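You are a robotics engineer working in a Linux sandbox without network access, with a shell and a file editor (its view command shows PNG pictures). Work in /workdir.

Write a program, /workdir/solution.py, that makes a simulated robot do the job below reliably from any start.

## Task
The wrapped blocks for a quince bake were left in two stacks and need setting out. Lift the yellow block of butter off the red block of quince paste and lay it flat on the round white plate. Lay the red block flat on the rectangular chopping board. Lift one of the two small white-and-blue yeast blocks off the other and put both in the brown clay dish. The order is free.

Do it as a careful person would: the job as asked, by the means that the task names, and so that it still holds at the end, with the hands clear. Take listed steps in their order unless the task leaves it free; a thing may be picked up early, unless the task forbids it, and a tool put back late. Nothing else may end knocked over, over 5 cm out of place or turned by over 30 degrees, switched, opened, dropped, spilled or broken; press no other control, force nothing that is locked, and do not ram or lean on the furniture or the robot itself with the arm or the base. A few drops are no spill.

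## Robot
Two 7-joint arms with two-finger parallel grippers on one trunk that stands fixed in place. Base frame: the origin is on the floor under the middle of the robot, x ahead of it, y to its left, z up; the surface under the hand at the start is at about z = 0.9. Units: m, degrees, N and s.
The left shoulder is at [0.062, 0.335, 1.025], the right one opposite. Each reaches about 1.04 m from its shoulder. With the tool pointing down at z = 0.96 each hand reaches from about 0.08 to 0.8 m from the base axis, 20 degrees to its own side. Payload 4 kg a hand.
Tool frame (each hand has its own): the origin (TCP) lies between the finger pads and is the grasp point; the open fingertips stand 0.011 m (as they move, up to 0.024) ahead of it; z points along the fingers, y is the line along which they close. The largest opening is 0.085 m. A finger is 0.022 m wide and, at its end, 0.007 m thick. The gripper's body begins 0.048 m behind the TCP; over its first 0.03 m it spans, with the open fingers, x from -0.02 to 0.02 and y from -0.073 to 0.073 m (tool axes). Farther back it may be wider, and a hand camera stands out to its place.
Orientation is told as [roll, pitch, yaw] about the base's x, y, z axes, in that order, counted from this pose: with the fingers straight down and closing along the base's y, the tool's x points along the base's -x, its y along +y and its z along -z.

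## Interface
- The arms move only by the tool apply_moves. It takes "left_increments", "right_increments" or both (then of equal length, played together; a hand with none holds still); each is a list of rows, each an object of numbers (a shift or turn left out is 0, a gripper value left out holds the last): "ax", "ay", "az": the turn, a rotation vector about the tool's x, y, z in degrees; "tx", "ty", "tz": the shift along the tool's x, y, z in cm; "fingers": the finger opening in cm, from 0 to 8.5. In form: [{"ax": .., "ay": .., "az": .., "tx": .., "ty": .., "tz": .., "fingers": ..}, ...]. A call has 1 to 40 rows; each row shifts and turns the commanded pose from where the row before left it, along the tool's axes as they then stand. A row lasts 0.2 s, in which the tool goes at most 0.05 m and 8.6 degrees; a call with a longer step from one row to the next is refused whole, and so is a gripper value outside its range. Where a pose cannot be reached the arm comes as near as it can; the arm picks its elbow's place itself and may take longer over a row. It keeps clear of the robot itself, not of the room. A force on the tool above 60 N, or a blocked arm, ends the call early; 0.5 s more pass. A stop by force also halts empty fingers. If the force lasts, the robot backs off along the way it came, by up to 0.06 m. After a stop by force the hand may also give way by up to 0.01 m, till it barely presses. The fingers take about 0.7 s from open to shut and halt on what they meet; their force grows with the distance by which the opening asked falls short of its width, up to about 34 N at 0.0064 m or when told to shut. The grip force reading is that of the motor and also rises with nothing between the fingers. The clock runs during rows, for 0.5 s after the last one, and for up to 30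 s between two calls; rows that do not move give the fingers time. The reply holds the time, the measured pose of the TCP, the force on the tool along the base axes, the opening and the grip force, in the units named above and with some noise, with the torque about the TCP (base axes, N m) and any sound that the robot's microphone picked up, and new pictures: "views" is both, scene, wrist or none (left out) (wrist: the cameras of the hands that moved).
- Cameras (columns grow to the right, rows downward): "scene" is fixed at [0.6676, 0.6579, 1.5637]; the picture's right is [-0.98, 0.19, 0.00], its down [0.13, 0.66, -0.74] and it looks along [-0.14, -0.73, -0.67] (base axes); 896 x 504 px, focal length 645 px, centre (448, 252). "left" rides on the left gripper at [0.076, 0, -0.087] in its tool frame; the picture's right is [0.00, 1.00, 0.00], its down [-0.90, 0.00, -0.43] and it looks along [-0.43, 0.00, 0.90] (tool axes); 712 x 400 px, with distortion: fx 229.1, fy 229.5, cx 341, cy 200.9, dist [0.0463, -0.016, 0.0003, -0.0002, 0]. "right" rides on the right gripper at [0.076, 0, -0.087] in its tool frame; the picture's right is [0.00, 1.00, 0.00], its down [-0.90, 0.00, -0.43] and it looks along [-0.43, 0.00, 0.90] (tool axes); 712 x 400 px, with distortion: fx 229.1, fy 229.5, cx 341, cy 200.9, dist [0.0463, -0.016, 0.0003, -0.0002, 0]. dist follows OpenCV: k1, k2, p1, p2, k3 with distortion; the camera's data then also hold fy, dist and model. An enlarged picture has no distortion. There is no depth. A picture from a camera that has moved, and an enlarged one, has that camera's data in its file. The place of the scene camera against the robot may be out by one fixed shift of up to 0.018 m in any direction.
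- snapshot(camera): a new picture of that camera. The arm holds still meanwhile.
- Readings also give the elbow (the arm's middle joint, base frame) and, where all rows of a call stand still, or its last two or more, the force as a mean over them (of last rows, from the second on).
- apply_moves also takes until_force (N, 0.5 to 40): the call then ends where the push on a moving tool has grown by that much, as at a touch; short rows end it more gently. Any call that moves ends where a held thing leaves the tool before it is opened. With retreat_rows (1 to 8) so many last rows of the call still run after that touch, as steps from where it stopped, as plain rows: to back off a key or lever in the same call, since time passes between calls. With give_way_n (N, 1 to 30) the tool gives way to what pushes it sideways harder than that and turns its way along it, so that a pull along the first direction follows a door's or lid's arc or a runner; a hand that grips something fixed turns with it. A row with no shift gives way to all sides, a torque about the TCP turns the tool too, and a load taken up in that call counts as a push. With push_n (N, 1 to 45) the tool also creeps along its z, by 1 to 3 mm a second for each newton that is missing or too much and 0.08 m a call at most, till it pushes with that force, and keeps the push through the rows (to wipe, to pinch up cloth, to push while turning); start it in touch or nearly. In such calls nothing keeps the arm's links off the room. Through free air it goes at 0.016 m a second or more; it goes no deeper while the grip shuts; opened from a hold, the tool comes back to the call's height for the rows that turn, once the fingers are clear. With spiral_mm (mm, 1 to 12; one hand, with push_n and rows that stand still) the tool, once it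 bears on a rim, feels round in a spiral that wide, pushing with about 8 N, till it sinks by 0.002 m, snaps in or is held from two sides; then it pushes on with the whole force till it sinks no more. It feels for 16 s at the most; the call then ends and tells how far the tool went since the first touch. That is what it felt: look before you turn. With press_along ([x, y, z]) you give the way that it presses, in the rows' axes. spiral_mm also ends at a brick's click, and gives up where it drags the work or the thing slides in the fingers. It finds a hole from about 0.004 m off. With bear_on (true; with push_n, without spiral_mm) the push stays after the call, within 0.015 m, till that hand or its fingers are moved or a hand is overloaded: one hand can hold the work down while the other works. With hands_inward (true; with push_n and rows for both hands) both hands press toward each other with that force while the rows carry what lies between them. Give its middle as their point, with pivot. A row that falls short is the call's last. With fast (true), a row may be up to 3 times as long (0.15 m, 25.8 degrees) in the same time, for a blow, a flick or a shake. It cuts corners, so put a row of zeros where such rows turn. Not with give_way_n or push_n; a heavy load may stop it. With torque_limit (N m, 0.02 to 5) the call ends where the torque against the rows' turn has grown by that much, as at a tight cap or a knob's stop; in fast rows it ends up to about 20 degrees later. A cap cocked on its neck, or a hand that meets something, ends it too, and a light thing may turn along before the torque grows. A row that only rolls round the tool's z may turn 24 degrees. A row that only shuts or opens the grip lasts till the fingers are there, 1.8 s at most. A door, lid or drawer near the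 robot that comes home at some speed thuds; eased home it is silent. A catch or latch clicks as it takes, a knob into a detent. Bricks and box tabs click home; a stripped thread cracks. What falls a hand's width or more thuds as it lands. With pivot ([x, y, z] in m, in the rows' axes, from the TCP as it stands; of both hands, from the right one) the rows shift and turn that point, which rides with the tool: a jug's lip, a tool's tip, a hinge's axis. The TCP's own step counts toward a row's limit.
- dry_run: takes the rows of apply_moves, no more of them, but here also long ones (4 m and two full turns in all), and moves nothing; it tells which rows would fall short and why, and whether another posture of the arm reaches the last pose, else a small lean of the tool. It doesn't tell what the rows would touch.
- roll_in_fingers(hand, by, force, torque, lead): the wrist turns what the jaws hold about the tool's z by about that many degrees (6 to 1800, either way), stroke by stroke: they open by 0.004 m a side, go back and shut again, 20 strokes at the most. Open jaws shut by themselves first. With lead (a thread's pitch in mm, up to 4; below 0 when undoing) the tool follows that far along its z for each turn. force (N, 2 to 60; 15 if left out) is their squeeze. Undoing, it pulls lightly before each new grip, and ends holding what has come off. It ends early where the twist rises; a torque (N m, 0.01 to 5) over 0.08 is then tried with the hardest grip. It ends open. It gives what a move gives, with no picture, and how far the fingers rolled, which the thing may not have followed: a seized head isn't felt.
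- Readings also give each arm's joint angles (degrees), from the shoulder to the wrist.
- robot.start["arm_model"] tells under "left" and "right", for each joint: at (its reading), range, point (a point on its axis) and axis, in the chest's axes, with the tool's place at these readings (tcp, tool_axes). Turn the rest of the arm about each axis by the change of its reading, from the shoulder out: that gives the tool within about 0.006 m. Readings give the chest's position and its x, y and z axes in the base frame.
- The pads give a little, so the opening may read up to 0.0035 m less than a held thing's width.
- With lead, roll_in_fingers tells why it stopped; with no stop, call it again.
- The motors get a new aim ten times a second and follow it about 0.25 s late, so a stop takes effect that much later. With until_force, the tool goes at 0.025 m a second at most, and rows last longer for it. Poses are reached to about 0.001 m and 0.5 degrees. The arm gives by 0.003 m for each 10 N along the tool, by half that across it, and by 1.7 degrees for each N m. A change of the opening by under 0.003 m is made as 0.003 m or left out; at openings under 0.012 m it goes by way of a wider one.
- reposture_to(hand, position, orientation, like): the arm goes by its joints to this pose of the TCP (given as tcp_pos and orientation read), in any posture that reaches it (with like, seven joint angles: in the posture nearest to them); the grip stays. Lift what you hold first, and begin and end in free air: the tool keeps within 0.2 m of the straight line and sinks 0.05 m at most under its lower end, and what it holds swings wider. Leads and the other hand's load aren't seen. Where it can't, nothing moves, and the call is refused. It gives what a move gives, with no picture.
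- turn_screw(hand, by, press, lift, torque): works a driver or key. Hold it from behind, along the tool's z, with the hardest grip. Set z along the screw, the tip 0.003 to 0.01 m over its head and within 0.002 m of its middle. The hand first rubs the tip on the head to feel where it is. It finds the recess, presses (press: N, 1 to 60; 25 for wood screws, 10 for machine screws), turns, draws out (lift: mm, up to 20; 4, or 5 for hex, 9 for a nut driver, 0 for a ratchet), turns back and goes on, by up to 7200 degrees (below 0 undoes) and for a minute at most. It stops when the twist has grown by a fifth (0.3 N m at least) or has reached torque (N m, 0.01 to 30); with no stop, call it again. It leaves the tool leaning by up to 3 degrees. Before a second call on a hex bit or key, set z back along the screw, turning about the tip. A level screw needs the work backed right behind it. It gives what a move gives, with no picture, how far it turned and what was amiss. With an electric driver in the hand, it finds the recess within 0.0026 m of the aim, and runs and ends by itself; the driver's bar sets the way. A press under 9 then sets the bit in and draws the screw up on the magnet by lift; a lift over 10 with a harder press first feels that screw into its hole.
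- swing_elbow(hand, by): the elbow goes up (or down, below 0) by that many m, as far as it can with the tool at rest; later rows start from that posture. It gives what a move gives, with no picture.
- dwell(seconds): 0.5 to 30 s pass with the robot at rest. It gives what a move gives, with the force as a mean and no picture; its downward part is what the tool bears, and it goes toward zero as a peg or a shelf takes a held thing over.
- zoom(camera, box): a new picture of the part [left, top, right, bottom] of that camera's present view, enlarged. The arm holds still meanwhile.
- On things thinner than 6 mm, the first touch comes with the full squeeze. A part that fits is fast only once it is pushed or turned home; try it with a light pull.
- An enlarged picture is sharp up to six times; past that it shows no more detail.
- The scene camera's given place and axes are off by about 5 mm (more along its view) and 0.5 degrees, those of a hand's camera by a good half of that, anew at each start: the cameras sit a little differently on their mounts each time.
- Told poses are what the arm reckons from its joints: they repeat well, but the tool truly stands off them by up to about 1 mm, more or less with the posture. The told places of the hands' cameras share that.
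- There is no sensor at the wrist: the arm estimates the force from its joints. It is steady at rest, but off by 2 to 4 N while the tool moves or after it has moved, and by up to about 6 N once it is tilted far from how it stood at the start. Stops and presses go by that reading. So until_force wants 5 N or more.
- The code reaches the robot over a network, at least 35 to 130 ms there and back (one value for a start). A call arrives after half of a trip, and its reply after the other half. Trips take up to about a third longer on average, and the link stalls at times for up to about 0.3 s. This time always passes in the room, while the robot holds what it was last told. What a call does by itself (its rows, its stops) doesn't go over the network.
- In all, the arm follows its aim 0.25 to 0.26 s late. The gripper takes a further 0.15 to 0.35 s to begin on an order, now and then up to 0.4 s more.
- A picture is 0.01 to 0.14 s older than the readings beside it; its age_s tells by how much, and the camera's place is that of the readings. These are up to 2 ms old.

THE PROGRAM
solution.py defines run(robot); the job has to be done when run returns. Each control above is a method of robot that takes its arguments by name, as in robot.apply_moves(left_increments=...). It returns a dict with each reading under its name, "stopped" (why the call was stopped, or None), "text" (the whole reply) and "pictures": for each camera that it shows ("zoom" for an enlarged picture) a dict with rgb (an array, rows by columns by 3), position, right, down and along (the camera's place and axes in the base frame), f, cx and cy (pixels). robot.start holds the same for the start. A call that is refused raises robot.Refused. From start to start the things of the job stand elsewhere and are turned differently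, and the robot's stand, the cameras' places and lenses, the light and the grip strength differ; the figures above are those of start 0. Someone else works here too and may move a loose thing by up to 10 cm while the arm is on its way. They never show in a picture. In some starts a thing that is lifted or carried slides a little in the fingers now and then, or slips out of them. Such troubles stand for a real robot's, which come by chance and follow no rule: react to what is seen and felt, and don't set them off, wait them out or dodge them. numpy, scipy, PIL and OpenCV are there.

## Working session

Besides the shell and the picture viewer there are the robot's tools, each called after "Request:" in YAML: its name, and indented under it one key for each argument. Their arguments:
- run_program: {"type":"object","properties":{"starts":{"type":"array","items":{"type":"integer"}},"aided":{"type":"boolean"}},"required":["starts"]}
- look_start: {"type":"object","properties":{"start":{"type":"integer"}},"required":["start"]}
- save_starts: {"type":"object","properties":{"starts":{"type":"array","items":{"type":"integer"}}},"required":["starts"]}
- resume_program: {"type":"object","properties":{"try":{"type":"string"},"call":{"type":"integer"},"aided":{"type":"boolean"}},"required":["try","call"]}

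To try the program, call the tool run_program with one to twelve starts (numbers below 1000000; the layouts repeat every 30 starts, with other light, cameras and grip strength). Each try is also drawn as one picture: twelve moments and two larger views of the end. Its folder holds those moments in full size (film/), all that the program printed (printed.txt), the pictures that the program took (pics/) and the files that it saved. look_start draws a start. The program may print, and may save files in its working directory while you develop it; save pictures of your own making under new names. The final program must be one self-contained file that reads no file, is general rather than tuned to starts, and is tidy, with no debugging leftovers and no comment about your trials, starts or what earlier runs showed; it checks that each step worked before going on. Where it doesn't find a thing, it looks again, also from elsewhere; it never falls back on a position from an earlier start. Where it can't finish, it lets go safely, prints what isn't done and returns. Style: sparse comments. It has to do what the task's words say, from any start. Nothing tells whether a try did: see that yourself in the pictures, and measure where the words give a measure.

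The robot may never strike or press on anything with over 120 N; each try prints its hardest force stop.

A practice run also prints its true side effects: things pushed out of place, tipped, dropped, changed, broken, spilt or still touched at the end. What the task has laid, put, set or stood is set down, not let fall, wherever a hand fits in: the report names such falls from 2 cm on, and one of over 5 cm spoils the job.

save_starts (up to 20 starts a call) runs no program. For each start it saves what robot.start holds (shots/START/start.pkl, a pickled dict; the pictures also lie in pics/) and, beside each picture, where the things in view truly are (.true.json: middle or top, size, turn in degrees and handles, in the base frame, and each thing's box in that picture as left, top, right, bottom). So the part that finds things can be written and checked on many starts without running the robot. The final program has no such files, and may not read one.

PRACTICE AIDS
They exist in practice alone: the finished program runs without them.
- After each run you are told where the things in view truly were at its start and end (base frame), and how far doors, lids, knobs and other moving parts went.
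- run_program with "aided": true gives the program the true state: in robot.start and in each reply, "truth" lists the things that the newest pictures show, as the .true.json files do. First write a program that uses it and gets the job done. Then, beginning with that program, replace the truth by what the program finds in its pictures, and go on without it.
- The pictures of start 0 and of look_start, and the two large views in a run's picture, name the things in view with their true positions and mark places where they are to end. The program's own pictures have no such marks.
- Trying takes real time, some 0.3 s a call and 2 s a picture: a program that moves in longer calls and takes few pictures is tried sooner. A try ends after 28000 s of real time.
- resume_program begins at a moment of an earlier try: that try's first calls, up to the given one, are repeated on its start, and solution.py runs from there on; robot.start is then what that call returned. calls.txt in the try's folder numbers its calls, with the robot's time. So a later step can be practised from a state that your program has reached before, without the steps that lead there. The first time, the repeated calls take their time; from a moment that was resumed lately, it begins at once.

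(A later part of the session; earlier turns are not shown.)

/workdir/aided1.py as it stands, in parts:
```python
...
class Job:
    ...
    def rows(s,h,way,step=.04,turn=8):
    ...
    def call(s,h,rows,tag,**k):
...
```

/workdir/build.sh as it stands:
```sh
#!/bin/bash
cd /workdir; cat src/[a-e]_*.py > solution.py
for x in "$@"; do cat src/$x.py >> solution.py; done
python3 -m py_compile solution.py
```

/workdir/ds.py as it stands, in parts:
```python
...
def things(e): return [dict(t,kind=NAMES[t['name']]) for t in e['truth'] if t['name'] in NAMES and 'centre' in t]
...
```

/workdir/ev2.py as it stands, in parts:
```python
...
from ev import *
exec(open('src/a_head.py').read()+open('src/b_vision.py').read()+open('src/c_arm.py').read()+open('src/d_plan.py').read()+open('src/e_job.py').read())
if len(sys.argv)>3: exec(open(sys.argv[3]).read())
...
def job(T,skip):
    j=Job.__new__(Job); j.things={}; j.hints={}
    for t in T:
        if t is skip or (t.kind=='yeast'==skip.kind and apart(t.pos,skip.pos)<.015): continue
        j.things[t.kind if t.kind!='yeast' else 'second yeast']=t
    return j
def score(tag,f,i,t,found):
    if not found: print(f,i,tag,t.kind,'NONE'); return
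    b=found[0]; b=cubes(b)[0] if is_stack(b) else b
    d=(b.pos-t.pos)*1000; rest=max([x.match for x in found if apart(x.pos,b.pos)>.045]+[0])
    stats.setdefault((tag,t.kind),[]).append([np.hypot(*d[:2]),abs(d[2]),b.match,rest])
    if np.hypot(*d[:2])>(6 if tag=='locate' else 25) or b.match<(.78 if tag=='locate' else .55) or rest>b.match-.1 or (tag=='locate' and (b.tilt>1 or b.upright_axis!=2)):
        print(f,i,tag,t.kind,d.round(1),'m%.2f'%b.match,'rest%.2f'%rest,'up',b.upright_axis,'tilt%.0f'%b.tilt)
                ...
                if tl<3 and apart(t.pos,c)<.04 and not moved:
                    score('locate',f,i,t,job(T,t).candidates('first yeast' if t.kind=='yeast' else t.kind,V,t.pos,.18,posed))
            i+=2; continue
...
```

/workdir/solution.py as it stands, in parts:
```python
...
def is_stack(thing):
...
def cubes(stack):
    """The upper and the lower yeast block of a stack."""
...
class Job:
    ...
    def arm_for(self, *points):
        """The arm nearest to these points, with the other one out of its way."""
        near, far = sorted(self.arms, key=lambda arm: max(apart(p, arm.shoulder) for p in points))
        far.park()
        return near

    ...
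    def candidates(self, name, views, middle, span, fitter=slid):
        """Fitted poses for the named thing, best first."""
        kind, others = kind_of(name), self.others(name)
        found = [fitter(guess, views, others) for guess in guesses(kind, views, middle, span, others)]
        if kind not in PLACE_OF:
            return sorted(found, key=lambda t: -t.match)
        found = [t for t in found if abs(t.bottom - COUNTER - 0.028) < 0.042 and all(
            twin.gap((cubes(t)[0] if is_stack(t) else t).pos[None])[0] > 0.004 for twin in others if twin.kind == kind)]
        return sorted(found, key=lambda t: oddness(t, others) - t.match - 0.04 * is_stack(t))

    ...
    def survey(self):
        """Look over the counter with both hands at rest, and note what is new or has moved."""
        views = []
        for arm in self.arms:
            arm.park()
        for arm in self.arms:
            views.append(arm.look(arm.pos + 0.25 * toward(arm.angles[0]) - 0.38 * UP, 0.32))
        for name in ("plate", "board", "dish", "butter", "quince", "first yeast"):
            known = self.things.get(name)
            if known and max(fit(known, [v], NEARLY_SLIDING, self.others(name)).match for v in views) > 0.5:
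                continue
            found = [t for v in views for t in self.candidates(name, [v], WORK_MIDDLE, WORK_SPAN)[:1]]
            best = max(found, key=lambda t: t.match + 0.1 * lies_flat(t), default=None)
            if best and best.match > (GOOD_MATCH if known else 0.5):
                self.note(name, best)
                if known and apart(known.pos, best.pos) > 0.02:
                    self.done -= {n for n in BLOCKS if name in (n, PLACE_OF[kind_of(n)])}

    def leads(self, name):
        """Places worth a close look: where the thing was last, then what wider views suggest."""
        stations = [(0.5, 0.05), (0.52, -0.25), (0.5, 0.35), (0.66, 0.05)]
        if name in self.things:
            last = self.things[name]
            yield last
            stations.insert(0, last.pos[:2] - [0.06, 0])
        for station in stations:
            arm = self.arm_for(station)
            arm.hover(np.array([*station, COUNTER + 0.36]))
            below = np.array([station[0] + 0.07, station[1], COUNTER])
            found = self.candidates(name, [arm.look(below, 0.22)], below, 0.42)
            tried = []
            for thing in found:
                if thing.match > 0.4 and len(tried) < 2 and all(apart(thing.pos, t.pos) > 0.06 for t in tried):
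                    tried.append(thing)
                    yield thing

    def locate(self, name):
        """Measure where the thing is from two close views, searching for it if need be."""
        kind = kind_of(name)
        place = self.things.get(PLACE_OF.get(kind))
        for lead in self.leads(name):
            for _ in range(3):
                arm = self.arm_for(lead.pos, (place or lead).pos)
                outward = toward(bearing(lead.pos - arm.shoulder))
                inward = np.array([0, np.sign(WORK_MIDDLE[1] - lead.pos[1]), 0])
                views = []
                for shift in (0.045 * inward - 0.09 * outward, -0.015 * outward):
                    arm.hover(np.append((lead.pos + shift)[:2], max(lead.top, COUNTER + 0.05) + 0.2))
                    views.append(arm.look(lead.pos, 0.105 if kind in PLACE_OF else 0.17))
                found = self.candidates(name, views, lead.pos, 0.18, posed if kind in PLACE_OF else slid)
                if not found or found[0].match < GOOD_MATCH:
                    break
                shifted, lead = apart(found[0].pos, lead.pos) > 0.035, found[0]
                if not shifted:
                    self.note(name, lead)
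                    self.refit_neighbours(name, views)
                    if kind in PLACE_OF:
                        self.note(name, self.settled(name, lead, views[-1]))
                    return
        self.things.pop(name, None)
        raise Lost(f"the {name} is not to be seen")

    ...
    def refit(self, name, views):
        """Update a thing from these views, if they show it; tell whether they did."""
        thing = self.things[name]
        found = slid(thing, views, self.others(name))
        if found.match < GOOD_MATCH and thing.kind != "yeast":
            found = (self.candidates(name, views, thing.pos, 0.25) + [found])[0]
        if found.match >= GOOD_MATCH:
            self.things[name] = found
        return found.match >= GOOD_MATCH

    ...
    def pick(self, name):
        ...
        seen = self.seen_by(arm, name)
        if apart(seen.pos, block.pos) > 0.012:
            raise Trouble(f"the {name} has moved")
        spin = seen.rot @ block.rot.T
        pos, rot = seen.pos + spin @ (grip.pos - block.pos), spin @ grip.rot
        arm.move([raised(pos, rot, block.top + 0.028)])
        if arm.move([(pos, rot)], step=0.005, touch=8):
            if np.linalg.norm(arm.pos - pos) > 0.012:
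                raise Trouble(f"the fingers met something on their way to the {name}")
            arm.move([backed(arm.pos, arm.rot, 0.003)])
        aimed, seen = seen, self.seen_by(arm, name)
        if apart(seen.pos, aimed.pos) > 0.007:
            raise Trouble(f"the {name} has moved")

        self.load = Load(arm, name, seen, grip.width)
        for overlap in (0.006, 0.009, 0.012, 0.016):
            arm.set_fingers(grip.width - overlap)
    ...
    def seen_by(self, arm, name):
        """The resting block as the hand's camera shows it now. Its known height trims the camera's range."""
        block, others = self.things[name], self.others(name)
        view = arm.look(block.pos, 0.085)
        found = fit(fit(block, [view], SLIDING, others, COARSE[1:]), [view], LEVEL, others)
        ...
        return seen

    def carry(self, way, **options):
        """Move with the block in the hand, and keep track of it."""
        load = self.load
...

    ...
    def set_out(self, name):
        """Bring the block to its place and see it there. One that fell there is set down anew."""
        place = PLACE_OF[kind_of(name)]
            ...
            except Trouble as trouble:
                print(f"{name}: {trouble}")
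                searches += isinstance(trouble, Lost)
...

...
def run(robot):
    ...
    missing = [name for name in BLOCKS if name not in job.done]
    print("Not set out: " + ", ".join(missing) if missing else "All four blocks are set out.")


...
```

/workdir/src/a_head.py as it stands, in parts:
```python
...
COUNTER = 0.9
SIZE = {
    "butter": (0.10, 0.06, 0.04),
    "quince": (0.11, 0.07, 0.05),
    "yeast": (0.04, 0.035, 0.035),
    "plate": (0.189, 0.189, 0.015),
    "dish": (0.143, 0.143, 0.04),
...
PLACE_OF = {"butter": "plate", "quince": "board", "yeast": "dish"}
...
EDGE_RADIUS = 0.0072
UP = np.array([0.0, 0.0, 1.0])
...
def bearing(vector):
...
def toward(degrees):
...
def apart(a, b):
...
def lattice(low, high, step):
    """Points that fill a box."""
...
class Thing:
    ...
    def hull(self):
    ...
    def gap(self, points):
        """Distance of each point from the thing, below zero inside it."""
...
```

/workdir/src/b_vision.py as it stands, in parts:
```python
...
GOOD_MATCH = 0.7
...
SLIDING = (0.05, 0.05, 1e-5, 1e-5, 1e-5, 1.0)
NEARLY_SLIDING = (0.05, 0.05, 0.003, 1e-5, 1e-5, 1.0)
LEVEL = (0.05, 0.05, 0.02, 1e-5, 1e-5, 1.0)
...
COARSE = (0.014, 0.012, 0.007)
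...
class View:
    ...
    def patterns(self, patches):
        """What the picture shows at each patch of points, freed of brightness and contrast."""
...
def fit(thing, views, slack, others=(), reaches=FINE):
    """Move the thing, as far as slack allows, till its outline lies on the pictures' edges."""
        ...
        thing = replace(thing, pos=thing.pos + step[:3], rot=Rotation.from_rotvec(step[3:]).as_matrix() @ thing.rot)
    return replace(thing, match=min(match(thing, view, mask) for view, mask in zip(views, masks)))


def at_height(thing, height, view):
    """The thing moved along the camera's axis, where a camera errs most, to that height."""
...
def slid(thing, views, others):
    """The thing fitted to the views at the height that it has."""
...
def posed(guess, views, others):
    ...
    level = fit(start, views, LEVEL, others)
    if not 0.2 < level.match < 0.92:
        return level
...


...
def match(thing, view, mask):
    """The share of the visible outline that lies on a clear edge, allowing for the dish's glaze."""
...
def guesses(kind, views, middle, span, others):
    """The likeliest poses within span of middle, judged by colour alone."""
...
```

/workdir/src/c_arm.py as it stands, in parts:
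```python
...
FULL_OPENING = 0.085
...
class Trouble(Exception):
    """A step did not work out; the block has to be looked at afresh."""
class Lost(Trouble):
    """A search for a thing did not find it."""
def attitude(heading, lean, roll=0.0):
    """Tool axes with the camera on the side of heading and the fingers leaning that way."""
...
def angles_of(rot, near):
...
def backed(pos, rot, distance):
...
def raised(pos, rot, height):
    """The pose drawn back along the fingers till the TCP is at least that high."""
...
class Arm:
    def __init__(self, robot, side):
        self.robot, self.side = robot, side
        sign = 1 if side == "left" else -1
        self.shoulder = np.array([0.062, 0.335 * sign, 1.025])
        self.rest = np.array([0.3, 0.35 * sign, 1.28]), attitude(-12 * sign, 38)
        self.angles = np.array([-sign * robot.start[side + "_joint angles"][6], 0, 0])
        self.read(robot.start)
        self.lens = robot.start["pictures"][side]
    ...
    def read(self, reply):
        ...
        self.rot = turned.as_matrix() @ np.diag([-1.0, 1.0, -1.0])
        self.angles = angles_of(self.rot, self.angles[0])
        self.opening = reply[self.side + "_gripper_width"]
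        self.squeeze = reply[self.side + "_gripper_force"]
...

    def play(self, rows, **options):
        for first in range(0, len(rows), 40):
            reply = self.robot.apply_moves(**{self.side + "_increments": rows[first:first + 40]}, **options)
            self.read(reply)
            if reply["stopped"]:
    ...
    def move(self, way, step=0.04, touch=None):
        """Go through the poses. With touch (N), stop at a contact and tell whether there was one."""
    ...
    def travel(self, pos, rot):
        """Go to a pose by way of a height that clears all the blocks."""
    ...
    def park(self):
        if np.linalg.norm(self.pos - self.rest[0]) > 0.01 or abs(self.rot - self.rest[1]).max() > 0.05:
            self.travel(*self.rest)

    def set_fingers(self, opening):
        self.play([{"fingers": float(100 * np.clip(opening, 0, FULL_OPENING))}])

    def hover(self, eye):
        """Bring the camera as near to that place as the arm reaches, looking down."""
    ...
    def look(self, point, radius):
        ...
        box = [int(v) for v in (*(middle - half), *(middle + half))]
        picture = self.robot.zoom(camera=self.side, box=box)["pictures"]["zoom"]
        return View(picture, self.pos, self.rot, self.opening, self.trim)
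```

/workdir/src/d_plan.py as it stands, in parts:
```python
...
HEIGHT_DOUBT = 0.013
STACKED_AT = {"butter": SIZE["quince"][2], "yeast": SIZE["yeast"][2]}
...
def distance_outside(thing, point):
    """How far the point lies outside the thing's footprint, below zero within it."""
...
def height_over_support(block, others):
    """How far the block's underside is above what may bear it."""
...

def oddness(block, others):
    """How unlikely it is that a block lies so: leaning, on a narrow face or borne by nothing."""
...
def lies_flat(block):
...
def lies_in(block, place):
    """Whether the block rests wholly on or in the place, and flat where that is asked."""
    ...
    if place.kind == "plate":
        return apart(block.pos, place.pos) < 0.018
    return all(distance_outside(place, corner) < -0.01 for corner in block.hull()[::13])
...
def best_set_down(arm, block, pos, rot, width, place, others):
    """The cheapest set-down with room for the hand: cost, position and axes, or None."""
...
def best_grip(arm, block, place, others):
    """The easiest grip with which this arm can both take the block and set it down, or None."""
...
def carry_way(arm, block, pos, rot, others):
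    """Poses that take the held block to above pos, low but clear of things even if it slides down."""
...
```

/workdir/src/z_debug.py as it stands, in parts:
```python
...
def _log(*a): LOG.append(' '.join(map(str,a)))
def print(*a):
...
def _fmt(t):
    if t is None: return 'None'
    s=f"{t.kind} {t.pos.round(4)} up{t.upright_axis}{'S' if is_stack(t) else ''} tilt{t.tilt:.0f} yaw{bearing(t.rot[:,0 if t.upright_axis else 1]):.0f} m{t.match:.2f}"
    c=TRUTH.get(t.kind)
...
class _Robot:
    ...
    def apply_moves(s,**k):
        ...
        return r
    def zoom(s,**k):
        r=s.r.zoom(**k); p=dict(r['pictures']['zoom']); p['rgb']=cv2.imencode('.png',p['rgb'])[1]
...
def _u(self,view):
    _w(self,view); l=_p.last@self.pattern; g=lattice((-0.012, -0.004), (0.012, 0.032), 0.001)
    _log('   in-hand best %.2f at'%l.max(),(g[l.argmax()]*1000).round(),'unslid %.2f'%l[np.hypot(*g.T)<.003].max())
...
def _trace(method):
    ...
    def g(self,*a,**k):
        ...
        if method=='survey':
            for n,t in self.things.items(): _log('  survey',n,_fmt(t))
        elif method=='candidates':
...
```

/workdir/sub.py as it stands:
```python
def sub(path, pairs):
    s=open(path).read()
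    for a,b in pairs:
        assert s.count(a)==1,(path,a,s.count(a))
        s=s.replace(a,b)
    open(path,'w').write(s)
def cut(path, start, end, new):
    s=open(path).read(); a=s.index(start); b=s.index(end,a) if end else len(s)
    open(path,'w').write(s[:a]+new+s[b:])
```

```bash
cd /workdir && python3 - <<'E'
from sub import *
sub('src/b_vision.py',[
("    return replace(thing, match=min(match(thing, view, mask) for view, mask in zip(views, masks)))",
 "    matches = [match(thing, view, mask) for view, mask in zip(views, masks)]\n    return replace(thing, match=(min(matches) + np.mean(matches)) / 2)"),
("0.2 < level.match < 0.92","0.2 < level.match < 0.84"),
])
sub('src/c_arm.py',[
("""        sign = 1 if side == "left" else -1
        self.shoulder = np.array([0.062, 0.335 * sign, 1.025])
        self.rest = np.array([0.3, 0.35 * sign, 1.28]), attitude(-12 * sign, 38)
        self.angles = np.array([-sign * robot.start[side + "_joint angles"][6], 0, 0])
""","""        self.sign = 1 if side == "left" else -1
        self.shoulder = np.array([0.062, 0.335 * self.sign, 1.025])
        self.rest = np.array([0.3, 0.35 * self.sign, 1.28]), attitude(-12 * self.sign, 38)
"""),
("""        self.angles = angles_of(self.rot, self.angles[0])
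""","""        wrist_turn = self.sign * reply[self.side + "_joint angles"][6]
        self.angles = angles_of(self.rot, bearing(self.pos - self.shoulder) - wrist_turn)
        self.elbow = np.array(reply[self.side + "_elbow"])
"""),
("""    def play(self, rows, **options):
        for first in range(0, len(rows), 40):
            reply = self.robot.apply_moves(**{self.side + "_increments": rows[first:first + 40]}, **options)
""","""    def call(self, control, **arguments):
        try:
            return control(**arguments)
        except self.robot.Refused as refusal:
            raise Trouble(refusal) from refusal

    def play(self, rows, **options):
        for first in range(0, len(rows), 40):
            reply = self.call(self.robot.apply_moves, **{self.side + "_increments": rows[first:first + 40]}, **options)
"""),
("""            self.travel(*self.rest)
""","""            self.travel(*self.rest)
            if abs(self.elbow[1] - self.shoulder[1]) > 0.12:
                self.read(self.call(self.robot.swing_elbow, hand=self.side, by=0.2))
"""),
("""self.robot.zoom(camera=self.side, box=box)["pictures"]""","""self.call(self.robot.zoom, camera=self.side, box=box)["pictures"]"""),
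])
sub('src/d_plan.py',[("apart(block.pos, place.pos) < 0.018","apart(block.pos, place.pos) < 0.009")])
E
cat > src/e_job.py <<'E'


# ---------------------------------------------------------------- the job

BLOCKS = ("butter", "quince", "first yeast", "second yeast")
BENEATH = {"butter": "quince", "first yeast": "second yeast"}
WORK_MIDDLE, WORK_SPAN = np.array([0.62, 0.08, COUNTER]), 0.66
# Back and aside (m) from above a thing, for the slanting one of two close views.
SLANTS = ((0.075, 0.035), (0.085, 0.0), (0.03, 0.07))
ATTEMPTS = 7
FIRM_GRIP, EMPTY_GRIP = 16, 3


def kind_of(name):
    return name.split()[-1]


def uppermost(thing):
    """The upper block if the thing is a stack of two, else the thing itself."""
    size = SIZE[thing.kind]
    return replace(thing, pos=thing.pos + thing.rot[:, 2] * (thing.size[2] - size[2]) / 2, size=size)


def tried(step, *arguments, **options):
    """Do a step whose failure must not keep the next one from being done."""
    try:
        step(*arguments, **options)
    except Trouble as trouble:
        print(trouble)


class Load:
    """A block in the fingers. The print on its top, as seen when gripped, tells if it slides down."""

    def __init__(self, arm, name, block, width):
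        self.arm, self.name, self.width = arm, name, width
        self.origin = arm.pos, arm.rot
        self.local = replace(block, pos=(block.pos - arm.pos) @ arm.rot * [1, 0, 1], rot=arm.rot.T @ block.rot)
        self.sag = 0.0
        self.face = self.pattern = None

    def block(self, sagged=True):
        pos = self.arm.pos + self.arm.rot @ self.local.pos - sagged * self.sag * UP
        return replace(self.local, pos=pos, rot=self.arm.rot @ self.local.rot)

    def look(self):
        return self.arm.look(self.block(sagged=False).pos - 0.03 * UP + 0.02 * toward(self.arm.angles[0]), 0.13)

    def remember(self):
        block, view = self.block(), self.look()
        k, half = block.upright_axis, np.array(block.size) / 2
        low, high = EDGE_RADIUS / 2 - half, half - EDGE_RADIUS / 2
        low[k] = high[k] = half[k] * np.sign(block.rot[2, k])
        face = (block.pos + lattice(low, high, half[0] / 18) @ block.rot.T - self.arm.pos) @ self.arm.rot
        self.face = face[face[:, 0] > -0.03]
        self.pattern = view.patterns(self.arm.pos + self.face[None] @ self.arm.rot.T)[0]

    def watch(self, view):
        ahead, down = lattice((-0.004, -0.004), (0.004, 0.032), 0.001).T
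        slides = np.outer(ahead, toward(self.arm.angles[0])) - np.outer(down, UP)
        likeness = view.patterns(self.arm.pos + self.face @ self.arm.rot.T + slides[:, None]) @ self.pattern
        if likeness.max() > 0.6:
            self.sag = down[likeness.argmax()] * (likeness.max() > likeness[down < 0.003].max() + 0.015)


class Job:
    def __init__(self, robot):
        self.arms = [Arm(robot, "left"), Arm(robot, "right")]
        self.things = {}
        self.glimpsed = {}
        self.doubted = set()
        self.done = set()
        self.load = None

    def others(self, name):
        return [thing for other, thing in self.things.items() if other != name]

    def obstacles(self, name):
        return [thing for other, thing in {**self.glimpsed, **self.things}.items() if other != name]

    def place_for(self, name):
        return self.things[PLACE_OF[kind_of(name)]]

    def arm_for(self, *points):
        """The arm nearest to these points, with the other one out of its way."""
        near, far = sorted(self.arms, key=lambda arm: max(apart(p, arm.shoulder) for p in points))
        far.park()
        return near

    # -- finding things

    def candidates(self, name, views, middle, span, fitter=slid):
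        """Fitted poses for the named thing, best first."""
        kind, others = kind_of(name), self.others(name)
        found = [fitter(guess, views, others) for guess in guesses(kind, views, middle, span, others)]
        if kind not in PLACE_OF:
            return sorted(found, key=lambda t: -t.match)
        twins = [t for t in others if t.kind == kind]
        found = [t for t in found if -0.014 < t.bottom - COUNTER < 0.07
                 and all(twin.gap(uppermost(t).pos[None])[0] > 0.004 for twin in twins)]
        return [uppermost(t) for t in sorted(
            found, key=lambda t: oddness(t, others) - t.match - 0.04 * (t.size != SIZE[kind]))]

    def survey(self):
        """Look over the counter with both hands at rest, and note what is new or has moved."""
        for arm in self.arms:
            tried(arm.park)
        views = [arm.look(arm.pos + 0.25 * toward(arm.angles[0]) - 0.38 * UP, 0.32) for arm in self.arms]
        for name in ("plate", "board", "dish", *BLOCKS):
            known = self.things.get(name)
            if not known and name in BENEATH.values():
                continue
            if known and max(fit(known, [v], NEARLY_SLIDING, self.others(name)).match for v in views) > 0.5:
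                continue
            found = [t for v in views for t in self.candidates(name, [v], WORK_MIDDLE, WORK_SPAN)[:1]]
            best = max(found, key=lambda t: t.match + 0.1 * lies_flat(t), default=None)
            if best and best.match > (GOOD_MATCH if known else 0.5):
                (self.glimpsed if name in BLOCKS else self.things)[name] = best
                if known and apart(known.pos, best.pos) > 0.02:
                    self.done -= {n for n in BLOCKS if name in (n, PLACE_OF[kind_of(n)])}

    def leads(self, name):
        """Places worth a close look: where the thing was last, then what wider views suggest."""
        known = [seen[name] for seen in (self.things, self.glimpsed) if name in seen]
        yield from known
        stations = [t.pos[:2] - [0.06, 0] for t in known[:1]] + [(0.5, 0.05), (0.52, -0.25), (0.5, 0.35), (0.66, 0.05)]
        for station in stations:
            arm = self.arm_for(station)
            arm.hover(np.array([*station, COUNTER + 0.36]))
            below = np.array([station[0] + 0.07, station[1], COUNTER])
            offered = []
            for thing in self.candidates(name, [arm.look(below, 0.22)], below, 0.42):
                if thing.match > 0.4 and len(offered) < 2 and all(apart(thing.pos, t.pos) > 0.06 for t in offered):
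                    offered.append(thing)
                    yield thing

    def close_views(self, lead, slant):
        """One slanting view of the lead and one from above it."""
        place = self.things.get(PLACE_OF.get(lead.kind))
        arm = self.arm_for(lead.pos, (place or lead).pos)
        outward = toward(bearing(lead.pos - arm.shoulder))
        aside = np.cross(UP, outward) * np.sign(WORK_MIDDLE[1] - lead.pos[1])
        views = []
        for shift in (slant[1] * aside - slant[0] * outward, -0.015 * outward):
            arm.hover(np.append((lead.pos + shift)[:2], max(lead.top, COUNTER + 0.05) + 0.2))
            views.append(arm.look(lead.pos, 0.105 if lead.kind in PLACE_OF else 0.17))
        return views

    def locate(self, name):
        """Measure where the thing is from two close views, searching for it if need be."""
        for lead, slant in zip(self.leads(name), itertools.cycle(SLANTS)):
            for _ in range(3):
                views = self.close_views(lead, slant)
                found = self.candidates(name, views, lead.pos, 0.18, posed if name in BLOCKS else slid)
                if not found or found[0].match < GOOD_MATCH:
                    break
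                if apart(found[0].pos, lead.pos) < 0.035:
                    self.note(name, found[0], views)
                    return
                lead = found[0]
        self.things.pop(name, None)
        raise Lost(f"the {name} is not to be seen")

    def note(self, name, thing, views):
        """Take in a measured thing, what lies round it and what must lie beneath it."""
        self.things[name] = thing
        self.glimpsed.pop(name, None)
        lower = BENEATH.get(name)
        if not (lower and lower not in self.done and is_stacked(thing)):
            lower = None
        for other, neighbour in list(self.things.items()):
            if other in (name, lower) or distance_outside(neighbour, thing.pos) > 0.05 or self.refit(other, views):
                continue
            if other not in BLOCKS:
                self.doubted.add(other)
            elif neighbour.gap(thing.hull()).min() < -0.008:
                del self.things[other]
                self.done.discard(other)
        drop = height_over_support(thing, self.others(name))
        if name in BLOCKS and thing.tilt < 1 and abs(drop) < HEIGHT_DOUBT:
            thing = self.things[name] = at_height(thing, thing.pos[2] - drop, views[-1])
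        if lower and not any(abs(t.top - thing.bottom) < 0.004 and distance_outside(t, thing.pos) < 0
                             for t in self.others(name) if t is not self.things.get(lower)):
            size = SIZE[kind_of(lower)]
            self.things[lower] = Thing(kind_of(lower), np.append(thing.pos[:2], COUNTER + size[2] / 2), thing.rot, size)

    def refit(self, name, views):
        """Update a thing from these views, if they show it; tell whether they did."""
        thing = self.things[name]
        found = slid(thing, views, self.others(name))
        seen = found.match >= (GOOD_MATCH if apart(found.pos, thing.pos) > 0.005 else 0.55)
        if not seen and thing.kind != "yeast":
            found = (self.candidates(name, views, thing.pos, 0.25) + [found])[0]
            seen = found.match >= GOOD_MATCH
        if seen:
            self.things[name] = found
        return seen

    # -- moving a block

    def pick(self, name):
        block, place = self.things[name], self.place_for(name)
        for arm in sorted(self.arms, key=lambda a: max(apart(t.pos, a.shoulder) for t in (block, place))):
            grip = best_grip(arm, block, place, self.obstacles(name))
            if grip:
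                break
        else:
            raise Trouble("there is no room to grip it")
        next(a for a in self.arms if a is not arm).park()
        arm.set_fingers(grip.opening)
        arm.travel(*raised(grip.pos, grip.rot, block.top + 0.03))

        seen = self.seen_by(arm, name)
        if apart(seen.pos, block.pos) > 0.012:
            raise Trouble("it has moved")
        spin = seen.rot @ block.rot.T
        pos, rot = seen.pos + spin @ (grip.pos - block.pos), spin @ grip.rot
        arm.move([raised(pos, rot, block.top + 0.028)])
        if arm.move([(pos, rot)], step=0.005, touch=8):
            if np.linalg.norm(arm.pos - pos) > 0.012:
                raise Trouble("the fingers met something on their way")
            arm.move([backed(arm.pos, arm.rot, 0.003)])
        aimed, seen = seen, self.seen_by(arm, name)
        if apart(seen.pos, aimed.pos) > 0.007:
            raise Trouble("it has moved")

        self.load = Load(arm, name, seen, grip.width)
        for overlap in (0.006, 0.009, 0.012, 0.016):
            arm.set_fingers(grip.width - overlap)
            if arm.squeeze > FIRM_GRIP:
                break
        if abs(arm.opening - grip.width + 0.001) > 0.0045 or arm.squeeze < FIRM_GRIP / 2:
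            raise Trouble("the fingers did not close on it")
        self.load.remember()

    def seen_by(self, arm, name):
        """The resting block as the hand's camera shows it now. Its known height trims the camera's range."""
        block, others = self.things[name], self.others(name)
        view = arm.look(block.pos, 0.085)
        found = fit(fit(block, [view], SLIDING, others, COARSE[1:]), [view], LEVEL, others)
        if found.match < GOOD_MATCH - 0.1 or abs(found.pos[2] - block.pos[2]) > 0.016:
            raise Trouble("it is not where it was")
        seen = self.things[name] = at_height(found, block.pos[2], view)
        arm.trim = np.clip(arm.trim + (seen.pos - found.pos) @ view.axes[2], -0.012, 0.012)
        return seen

    def carry(self, way, **options):
        """Move with the block in the hand, and keep track of it."""
        load = self.load
        try:
            touched = load.arm.move(way, **options)
        finally:
            self.things[load.name] = load.block()
        if load.arm.squeeze < EMPTY_GRIP:
            raise Trouble("it has slipped out")
        return touched

    def carry_over(self, pos, rot):
        load = self.load
        self.carry(carry_way(load.arm, load.block(), pos, rot, self.obstacles(load.name)), step=0.031)

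    def check_load(self):
        """See how the block sits in the fingers and where its place is now; tell whether the place was seen."""
        name, view = self.load.name, self.load.look()
        self.load.watch(view)
        block = self.things[name] = self.load.block()
        if not lies_flat(block):
            return True
        before = self.place_for(name).pos
        seen = self.refit(PLACE_OF[block.kind], [view])
        for other in self.done:
            if kind_of(other) == block.kind:
                self.things[other].pos = self.things[other].pos + self.place_for(name).pos - before
                self.refit(other, [view])
        return seen

    def put(self):
        load, arm, name = self.load, self.load.arm, self.load.name
        place = PLACE_OF[kind_of(name)]
        checked = False
        for _ in range(8):
            block = load.block()
            plan = best_set_down(arm, block, arm.pos, arm.rot, load.width, self.things[place], self.obstacles(name))
            if not plan:
                raise Trouble("there is no room to set it down")
            _, pos, rot = plan
            if not checked or apart(pos, arm.pos) > 0.006:
                self.carry_over(pos, rot)
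                if not self.check_load() and place not in self.doubted:
                    self.doubted.add(place)
                    raise Trouble(f"the {place} is not where it was")
                checked = True
                continue
            self.carry([(np.append(pos[:2], arm.pos[2]), rot)])
            touched = (self.carry([(pos + 0.01 * UP, rot)], step=0.005, touch=7)
                       or self.carry([(pos - (0.012 + max(load.sag, 0)) * UP, rot)], step=0.002, touch=6))
            self.check_load()
            rests = any(lies_in(load.block(sagged), self.things[place]) for sagged in (True, False))
            if touched and (rests or not lies_flat(block)):
                self.let_go()
                return
            checked = False
        raise Trouble(f"it did not come to rest on the {place}")

    def let_go(self):
        arm, self.load = self.load.arm, None
        arm.set_fingers(arm.opening + 0.012)
        arm.move([backed(arm.pos, arm.rot, 0.06)], step=0.015)
        arm.set_fingers(FULL_OPENING)

    def recover(self):
        """Leave the hand empty and clear. What it still holds is set down where it was taken."""
        if not self.load:
            return
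        arm, (pos, rot) = self.load.arm, self.load.origin
        if arm.squeeze >= EMPTY_GRIP and apart(pos, arm.pos) > 0.01:
            tried(self.carry_over, pos, rot)
        if arm.squeeze >= EMPTY_GRIP:
            tried(self.carry, [(np.append(arm.pos[:2], COUNTER + 0.015), arm.rot)], step=0.003, touch=6)
        self.let_go()

    def is_set_out(self, name):
        block, place = self.things[name], self.place_for(name)
        leaves_room = name != "first yeast" or "second yeast" in self.done or apart(block.pos, place.pos) > 0.015
        return lies_in(block, place) and leaves_room

    def can_grip(self, name):
        return any(best_grip(arm, self.things[name], self.place_for(name), self.obstacles(name)) for arm in self.arms)

    def set_out(self, name):
        """Bring the block to its place and see it there. One that fell there is set down anew."""
        place = PLACE_OF[kind_of(name)]
        fell, searches = False, 0
        for attempt in range(ATTEMPTS + 1):
            try:
                self.recover()
                if place not in self.things or place in self.doubted:
                    self.locate(place)
                self.locate(name)
                if self.is_set_out(name) and not (fell and self.can_grip(name)):
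                    self.done.add(name)
                    return
                if attempt < ATTEMPTS:
                    self.pick(name)
                    fell = True
                    self.put()
                    fell = False
            except Trouble as trouble:
                print(f"{name}: {trouble}")
                searches += isinstance(trouble, Lost)
                if searches == 2:
                    return


def run(robot):
    job = Job(robot)
    tried(job.survey)
    for _ in range(2):
        for name in BLOCKS:
            if name not in job.done:
                job.set_out(name)
        tried(job.recover)
        tried(job.survey)
    missing = [name for name in BLOCKS if name not in job.done]
    print("Not set out: " + ", ".join(missing) if missing else "All four blocks are set out.")
E
```

```text
(no output)
```

```bash
cd /workdir && python3 - <<'E'
from sub import *
p='src/e_job.py'
sub(p,[("        self.doubted = set()\n","        self.doubts = 0\n"),
("    def arm_for(self, *points):",'''    def landmarks(self, name):
        """The block's place and the blocks that are already set out there."""
        kind = kind_of(name)
        return [PLACE_OF[kind]] + [other for other in self.done if kind_of(other) == kind]

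    def undone(self):
        return [name for name in BLOCKS if name not in self.done]

    def doubt(self, name):
        self.glimpsed[name] = self.things.pop(name)

    def arm_for(self, *points):'''),
("""                    self.note(name, found[0], views)
                    return
""","""                    self.things[name] = found[0]
                    self.glimpsed.pop(name, None)
                    if name in BLOCKS:
                        self.take_in_surroundings(name, views)
                    return
"""),
("""        self.things.pop(name, None)
        raise Lost""","""        self.things.pop(name, None)
        self.glimpsed.pop(name, None)
        raise Lost"""),
])
cut(p,"    def note(self, name","    def refit(self",'''    def take_in_surroundings(self, name, views):
        """Update what lies round and beneath a block just measured, and rest it on what bears it."""
        block = self.things[name]
        lower = BENEATH.get(name) if is_stacked(block) else None
        for other, thing in list(self.things.items()):
            if other in (name, lower) or distance_outside(thing, block.pos) > 0.05 or self.refit(other, views):
                continue
            if other == PLACE_OF[block.kind]:
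                self.doubt(other)
            elif other in BLOCKS and thing.gap(block.hull()).min() < -0.008:
                del self.things[other]
                self.done.discard(other)
        if lower in self.undone():
            size = SIZE[kind_of(lower)]
            self.things[lower] = Thing(kind_of(lower), np.append(block.pos[:2], COUNTER + size[2] / 2), block.rot, size)
        drop = height_over_support(block, self.others(name))
        if block.tilt < 1 and abs(drop) < HEIGHT_DOUBT:
            self.things[name] = at_height(block, block.pos[2] - drop, views[-1])

''')
cut(p,"    def check_load(self)","    def put(self",'''    def check_load(self):
        """See how the block sits in the fingers and how its place stands; list the landmarks not seen."""
        name, view = self.load.name, self.load.look()
        self.load.watch(view)
        self.things[name] = self.load.block()
        if not lies_flat(self.things[name]):
            return []
        place, *mates = self.landmarks(name)
        before = self.things[place].pos
        if not self.refit(place, [view]):
            return [place]
        for mate in mates:
            self.things[mate].pos = self.things[mate].pos + self.things[place].pos - before
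        return [mate for mate in mates if not self.refit(mate, [view])]

''')
sub(p,[("""                if not self.check_load() and place not in self.doubted:
                    self.doubted.add(place)
                    raise Trouble(f"the {place} is not where it was")
""","""                unseen = self.check_load()
                if unseen and self.doubts < 3:
                    self.doubts += 1
                    self.doubt(unseen[0])
                    raise Trouble(f"the {unseen[0]} is not where it was")
"""),
("""        place = PLACE_OF[kind_of(name)]
        fell, searches = False, 0
""","""        fell, searches = False, 0
"""),
("""                if place not in self.things or place in self.doubted:
                    self.locate(place)
                self.locate(name)
""","""                self.locate(name)
                for landmark in self.landmarks(name):
                    if landmark not in self.things:
                        self.locate(landmark)
"""),
])
cut(p,"def run(robot)",None,'''def run(robot):
    job = Job(robot)
    tried(job.survey)
    for _ in range(2):
        if job.undone():
            for name in job.undone():
                job.set_out(name)
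            tried(job.recover)
            tried(job.survey)
    print("Not set out: " + ", ".join(job.undone()) if job.undone() else "All four blocks are set out.")
''')
sub('src/d_plan.py',[("def oddness(",'''def is_stacked(block):
    height = STACKED_AT.get(block.kind, np.inf)
    return block.tilt < 1 and abs(block.bottom - COUNTER - height) < HEIGHT_DOUBT


def oddness(''')])
sub('src/z_debug.py',[("{'S' if is_stack(t) else ''}",""),("lattice((-0.012, -0.004), (0.012, 0.032), 0.001)","lattice((-0.004, -0.004), (0.004, 0.032), 0.001)"),
("for n,t in self.things.items(): _log","for n,t in [*self.things.items(),*self.glimpsed.items()]: _log"),
("    def zoom(s,**k):","""    def swing_elbow(s,**k):
        r=s.last=s.r.swing_elbow(**k); h=k['hand']; _log('   swing',h,r[h+'_elbow'],r[h+'_joint angles'],r['text'][:200].replace('\\n','|')); return r
    def zoom(s,**k):"""),
])
sub('ev2.py',[("b=found[0]; b=cubes(b)[0] if is_stack(b) else b","b=found[0]")])
E
./build.sh z_debug; python3 -m pyflakes solution.py 2>&1 | head
```

```text
python3.13: No module named pyflakes
```

```bash
cd /workdir && python3 - <<'E'
from sub import *
p='src/e_job.py'
sub(p,[("        self.things = {}\n","        self.things = Findings()\n"),
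("class Load:",'''class Findings(dict):
    """Measured things by name."""

    def __missing__(self, name):
        raise Trouble(f"the {name} has to be found again")


class Load:'''),
("for landmark in self.landmarks(name):","for landmark in reversed(self.landmarks(name)):"),
])
E
./build.sh z_debug
```

```text
(no output)
```

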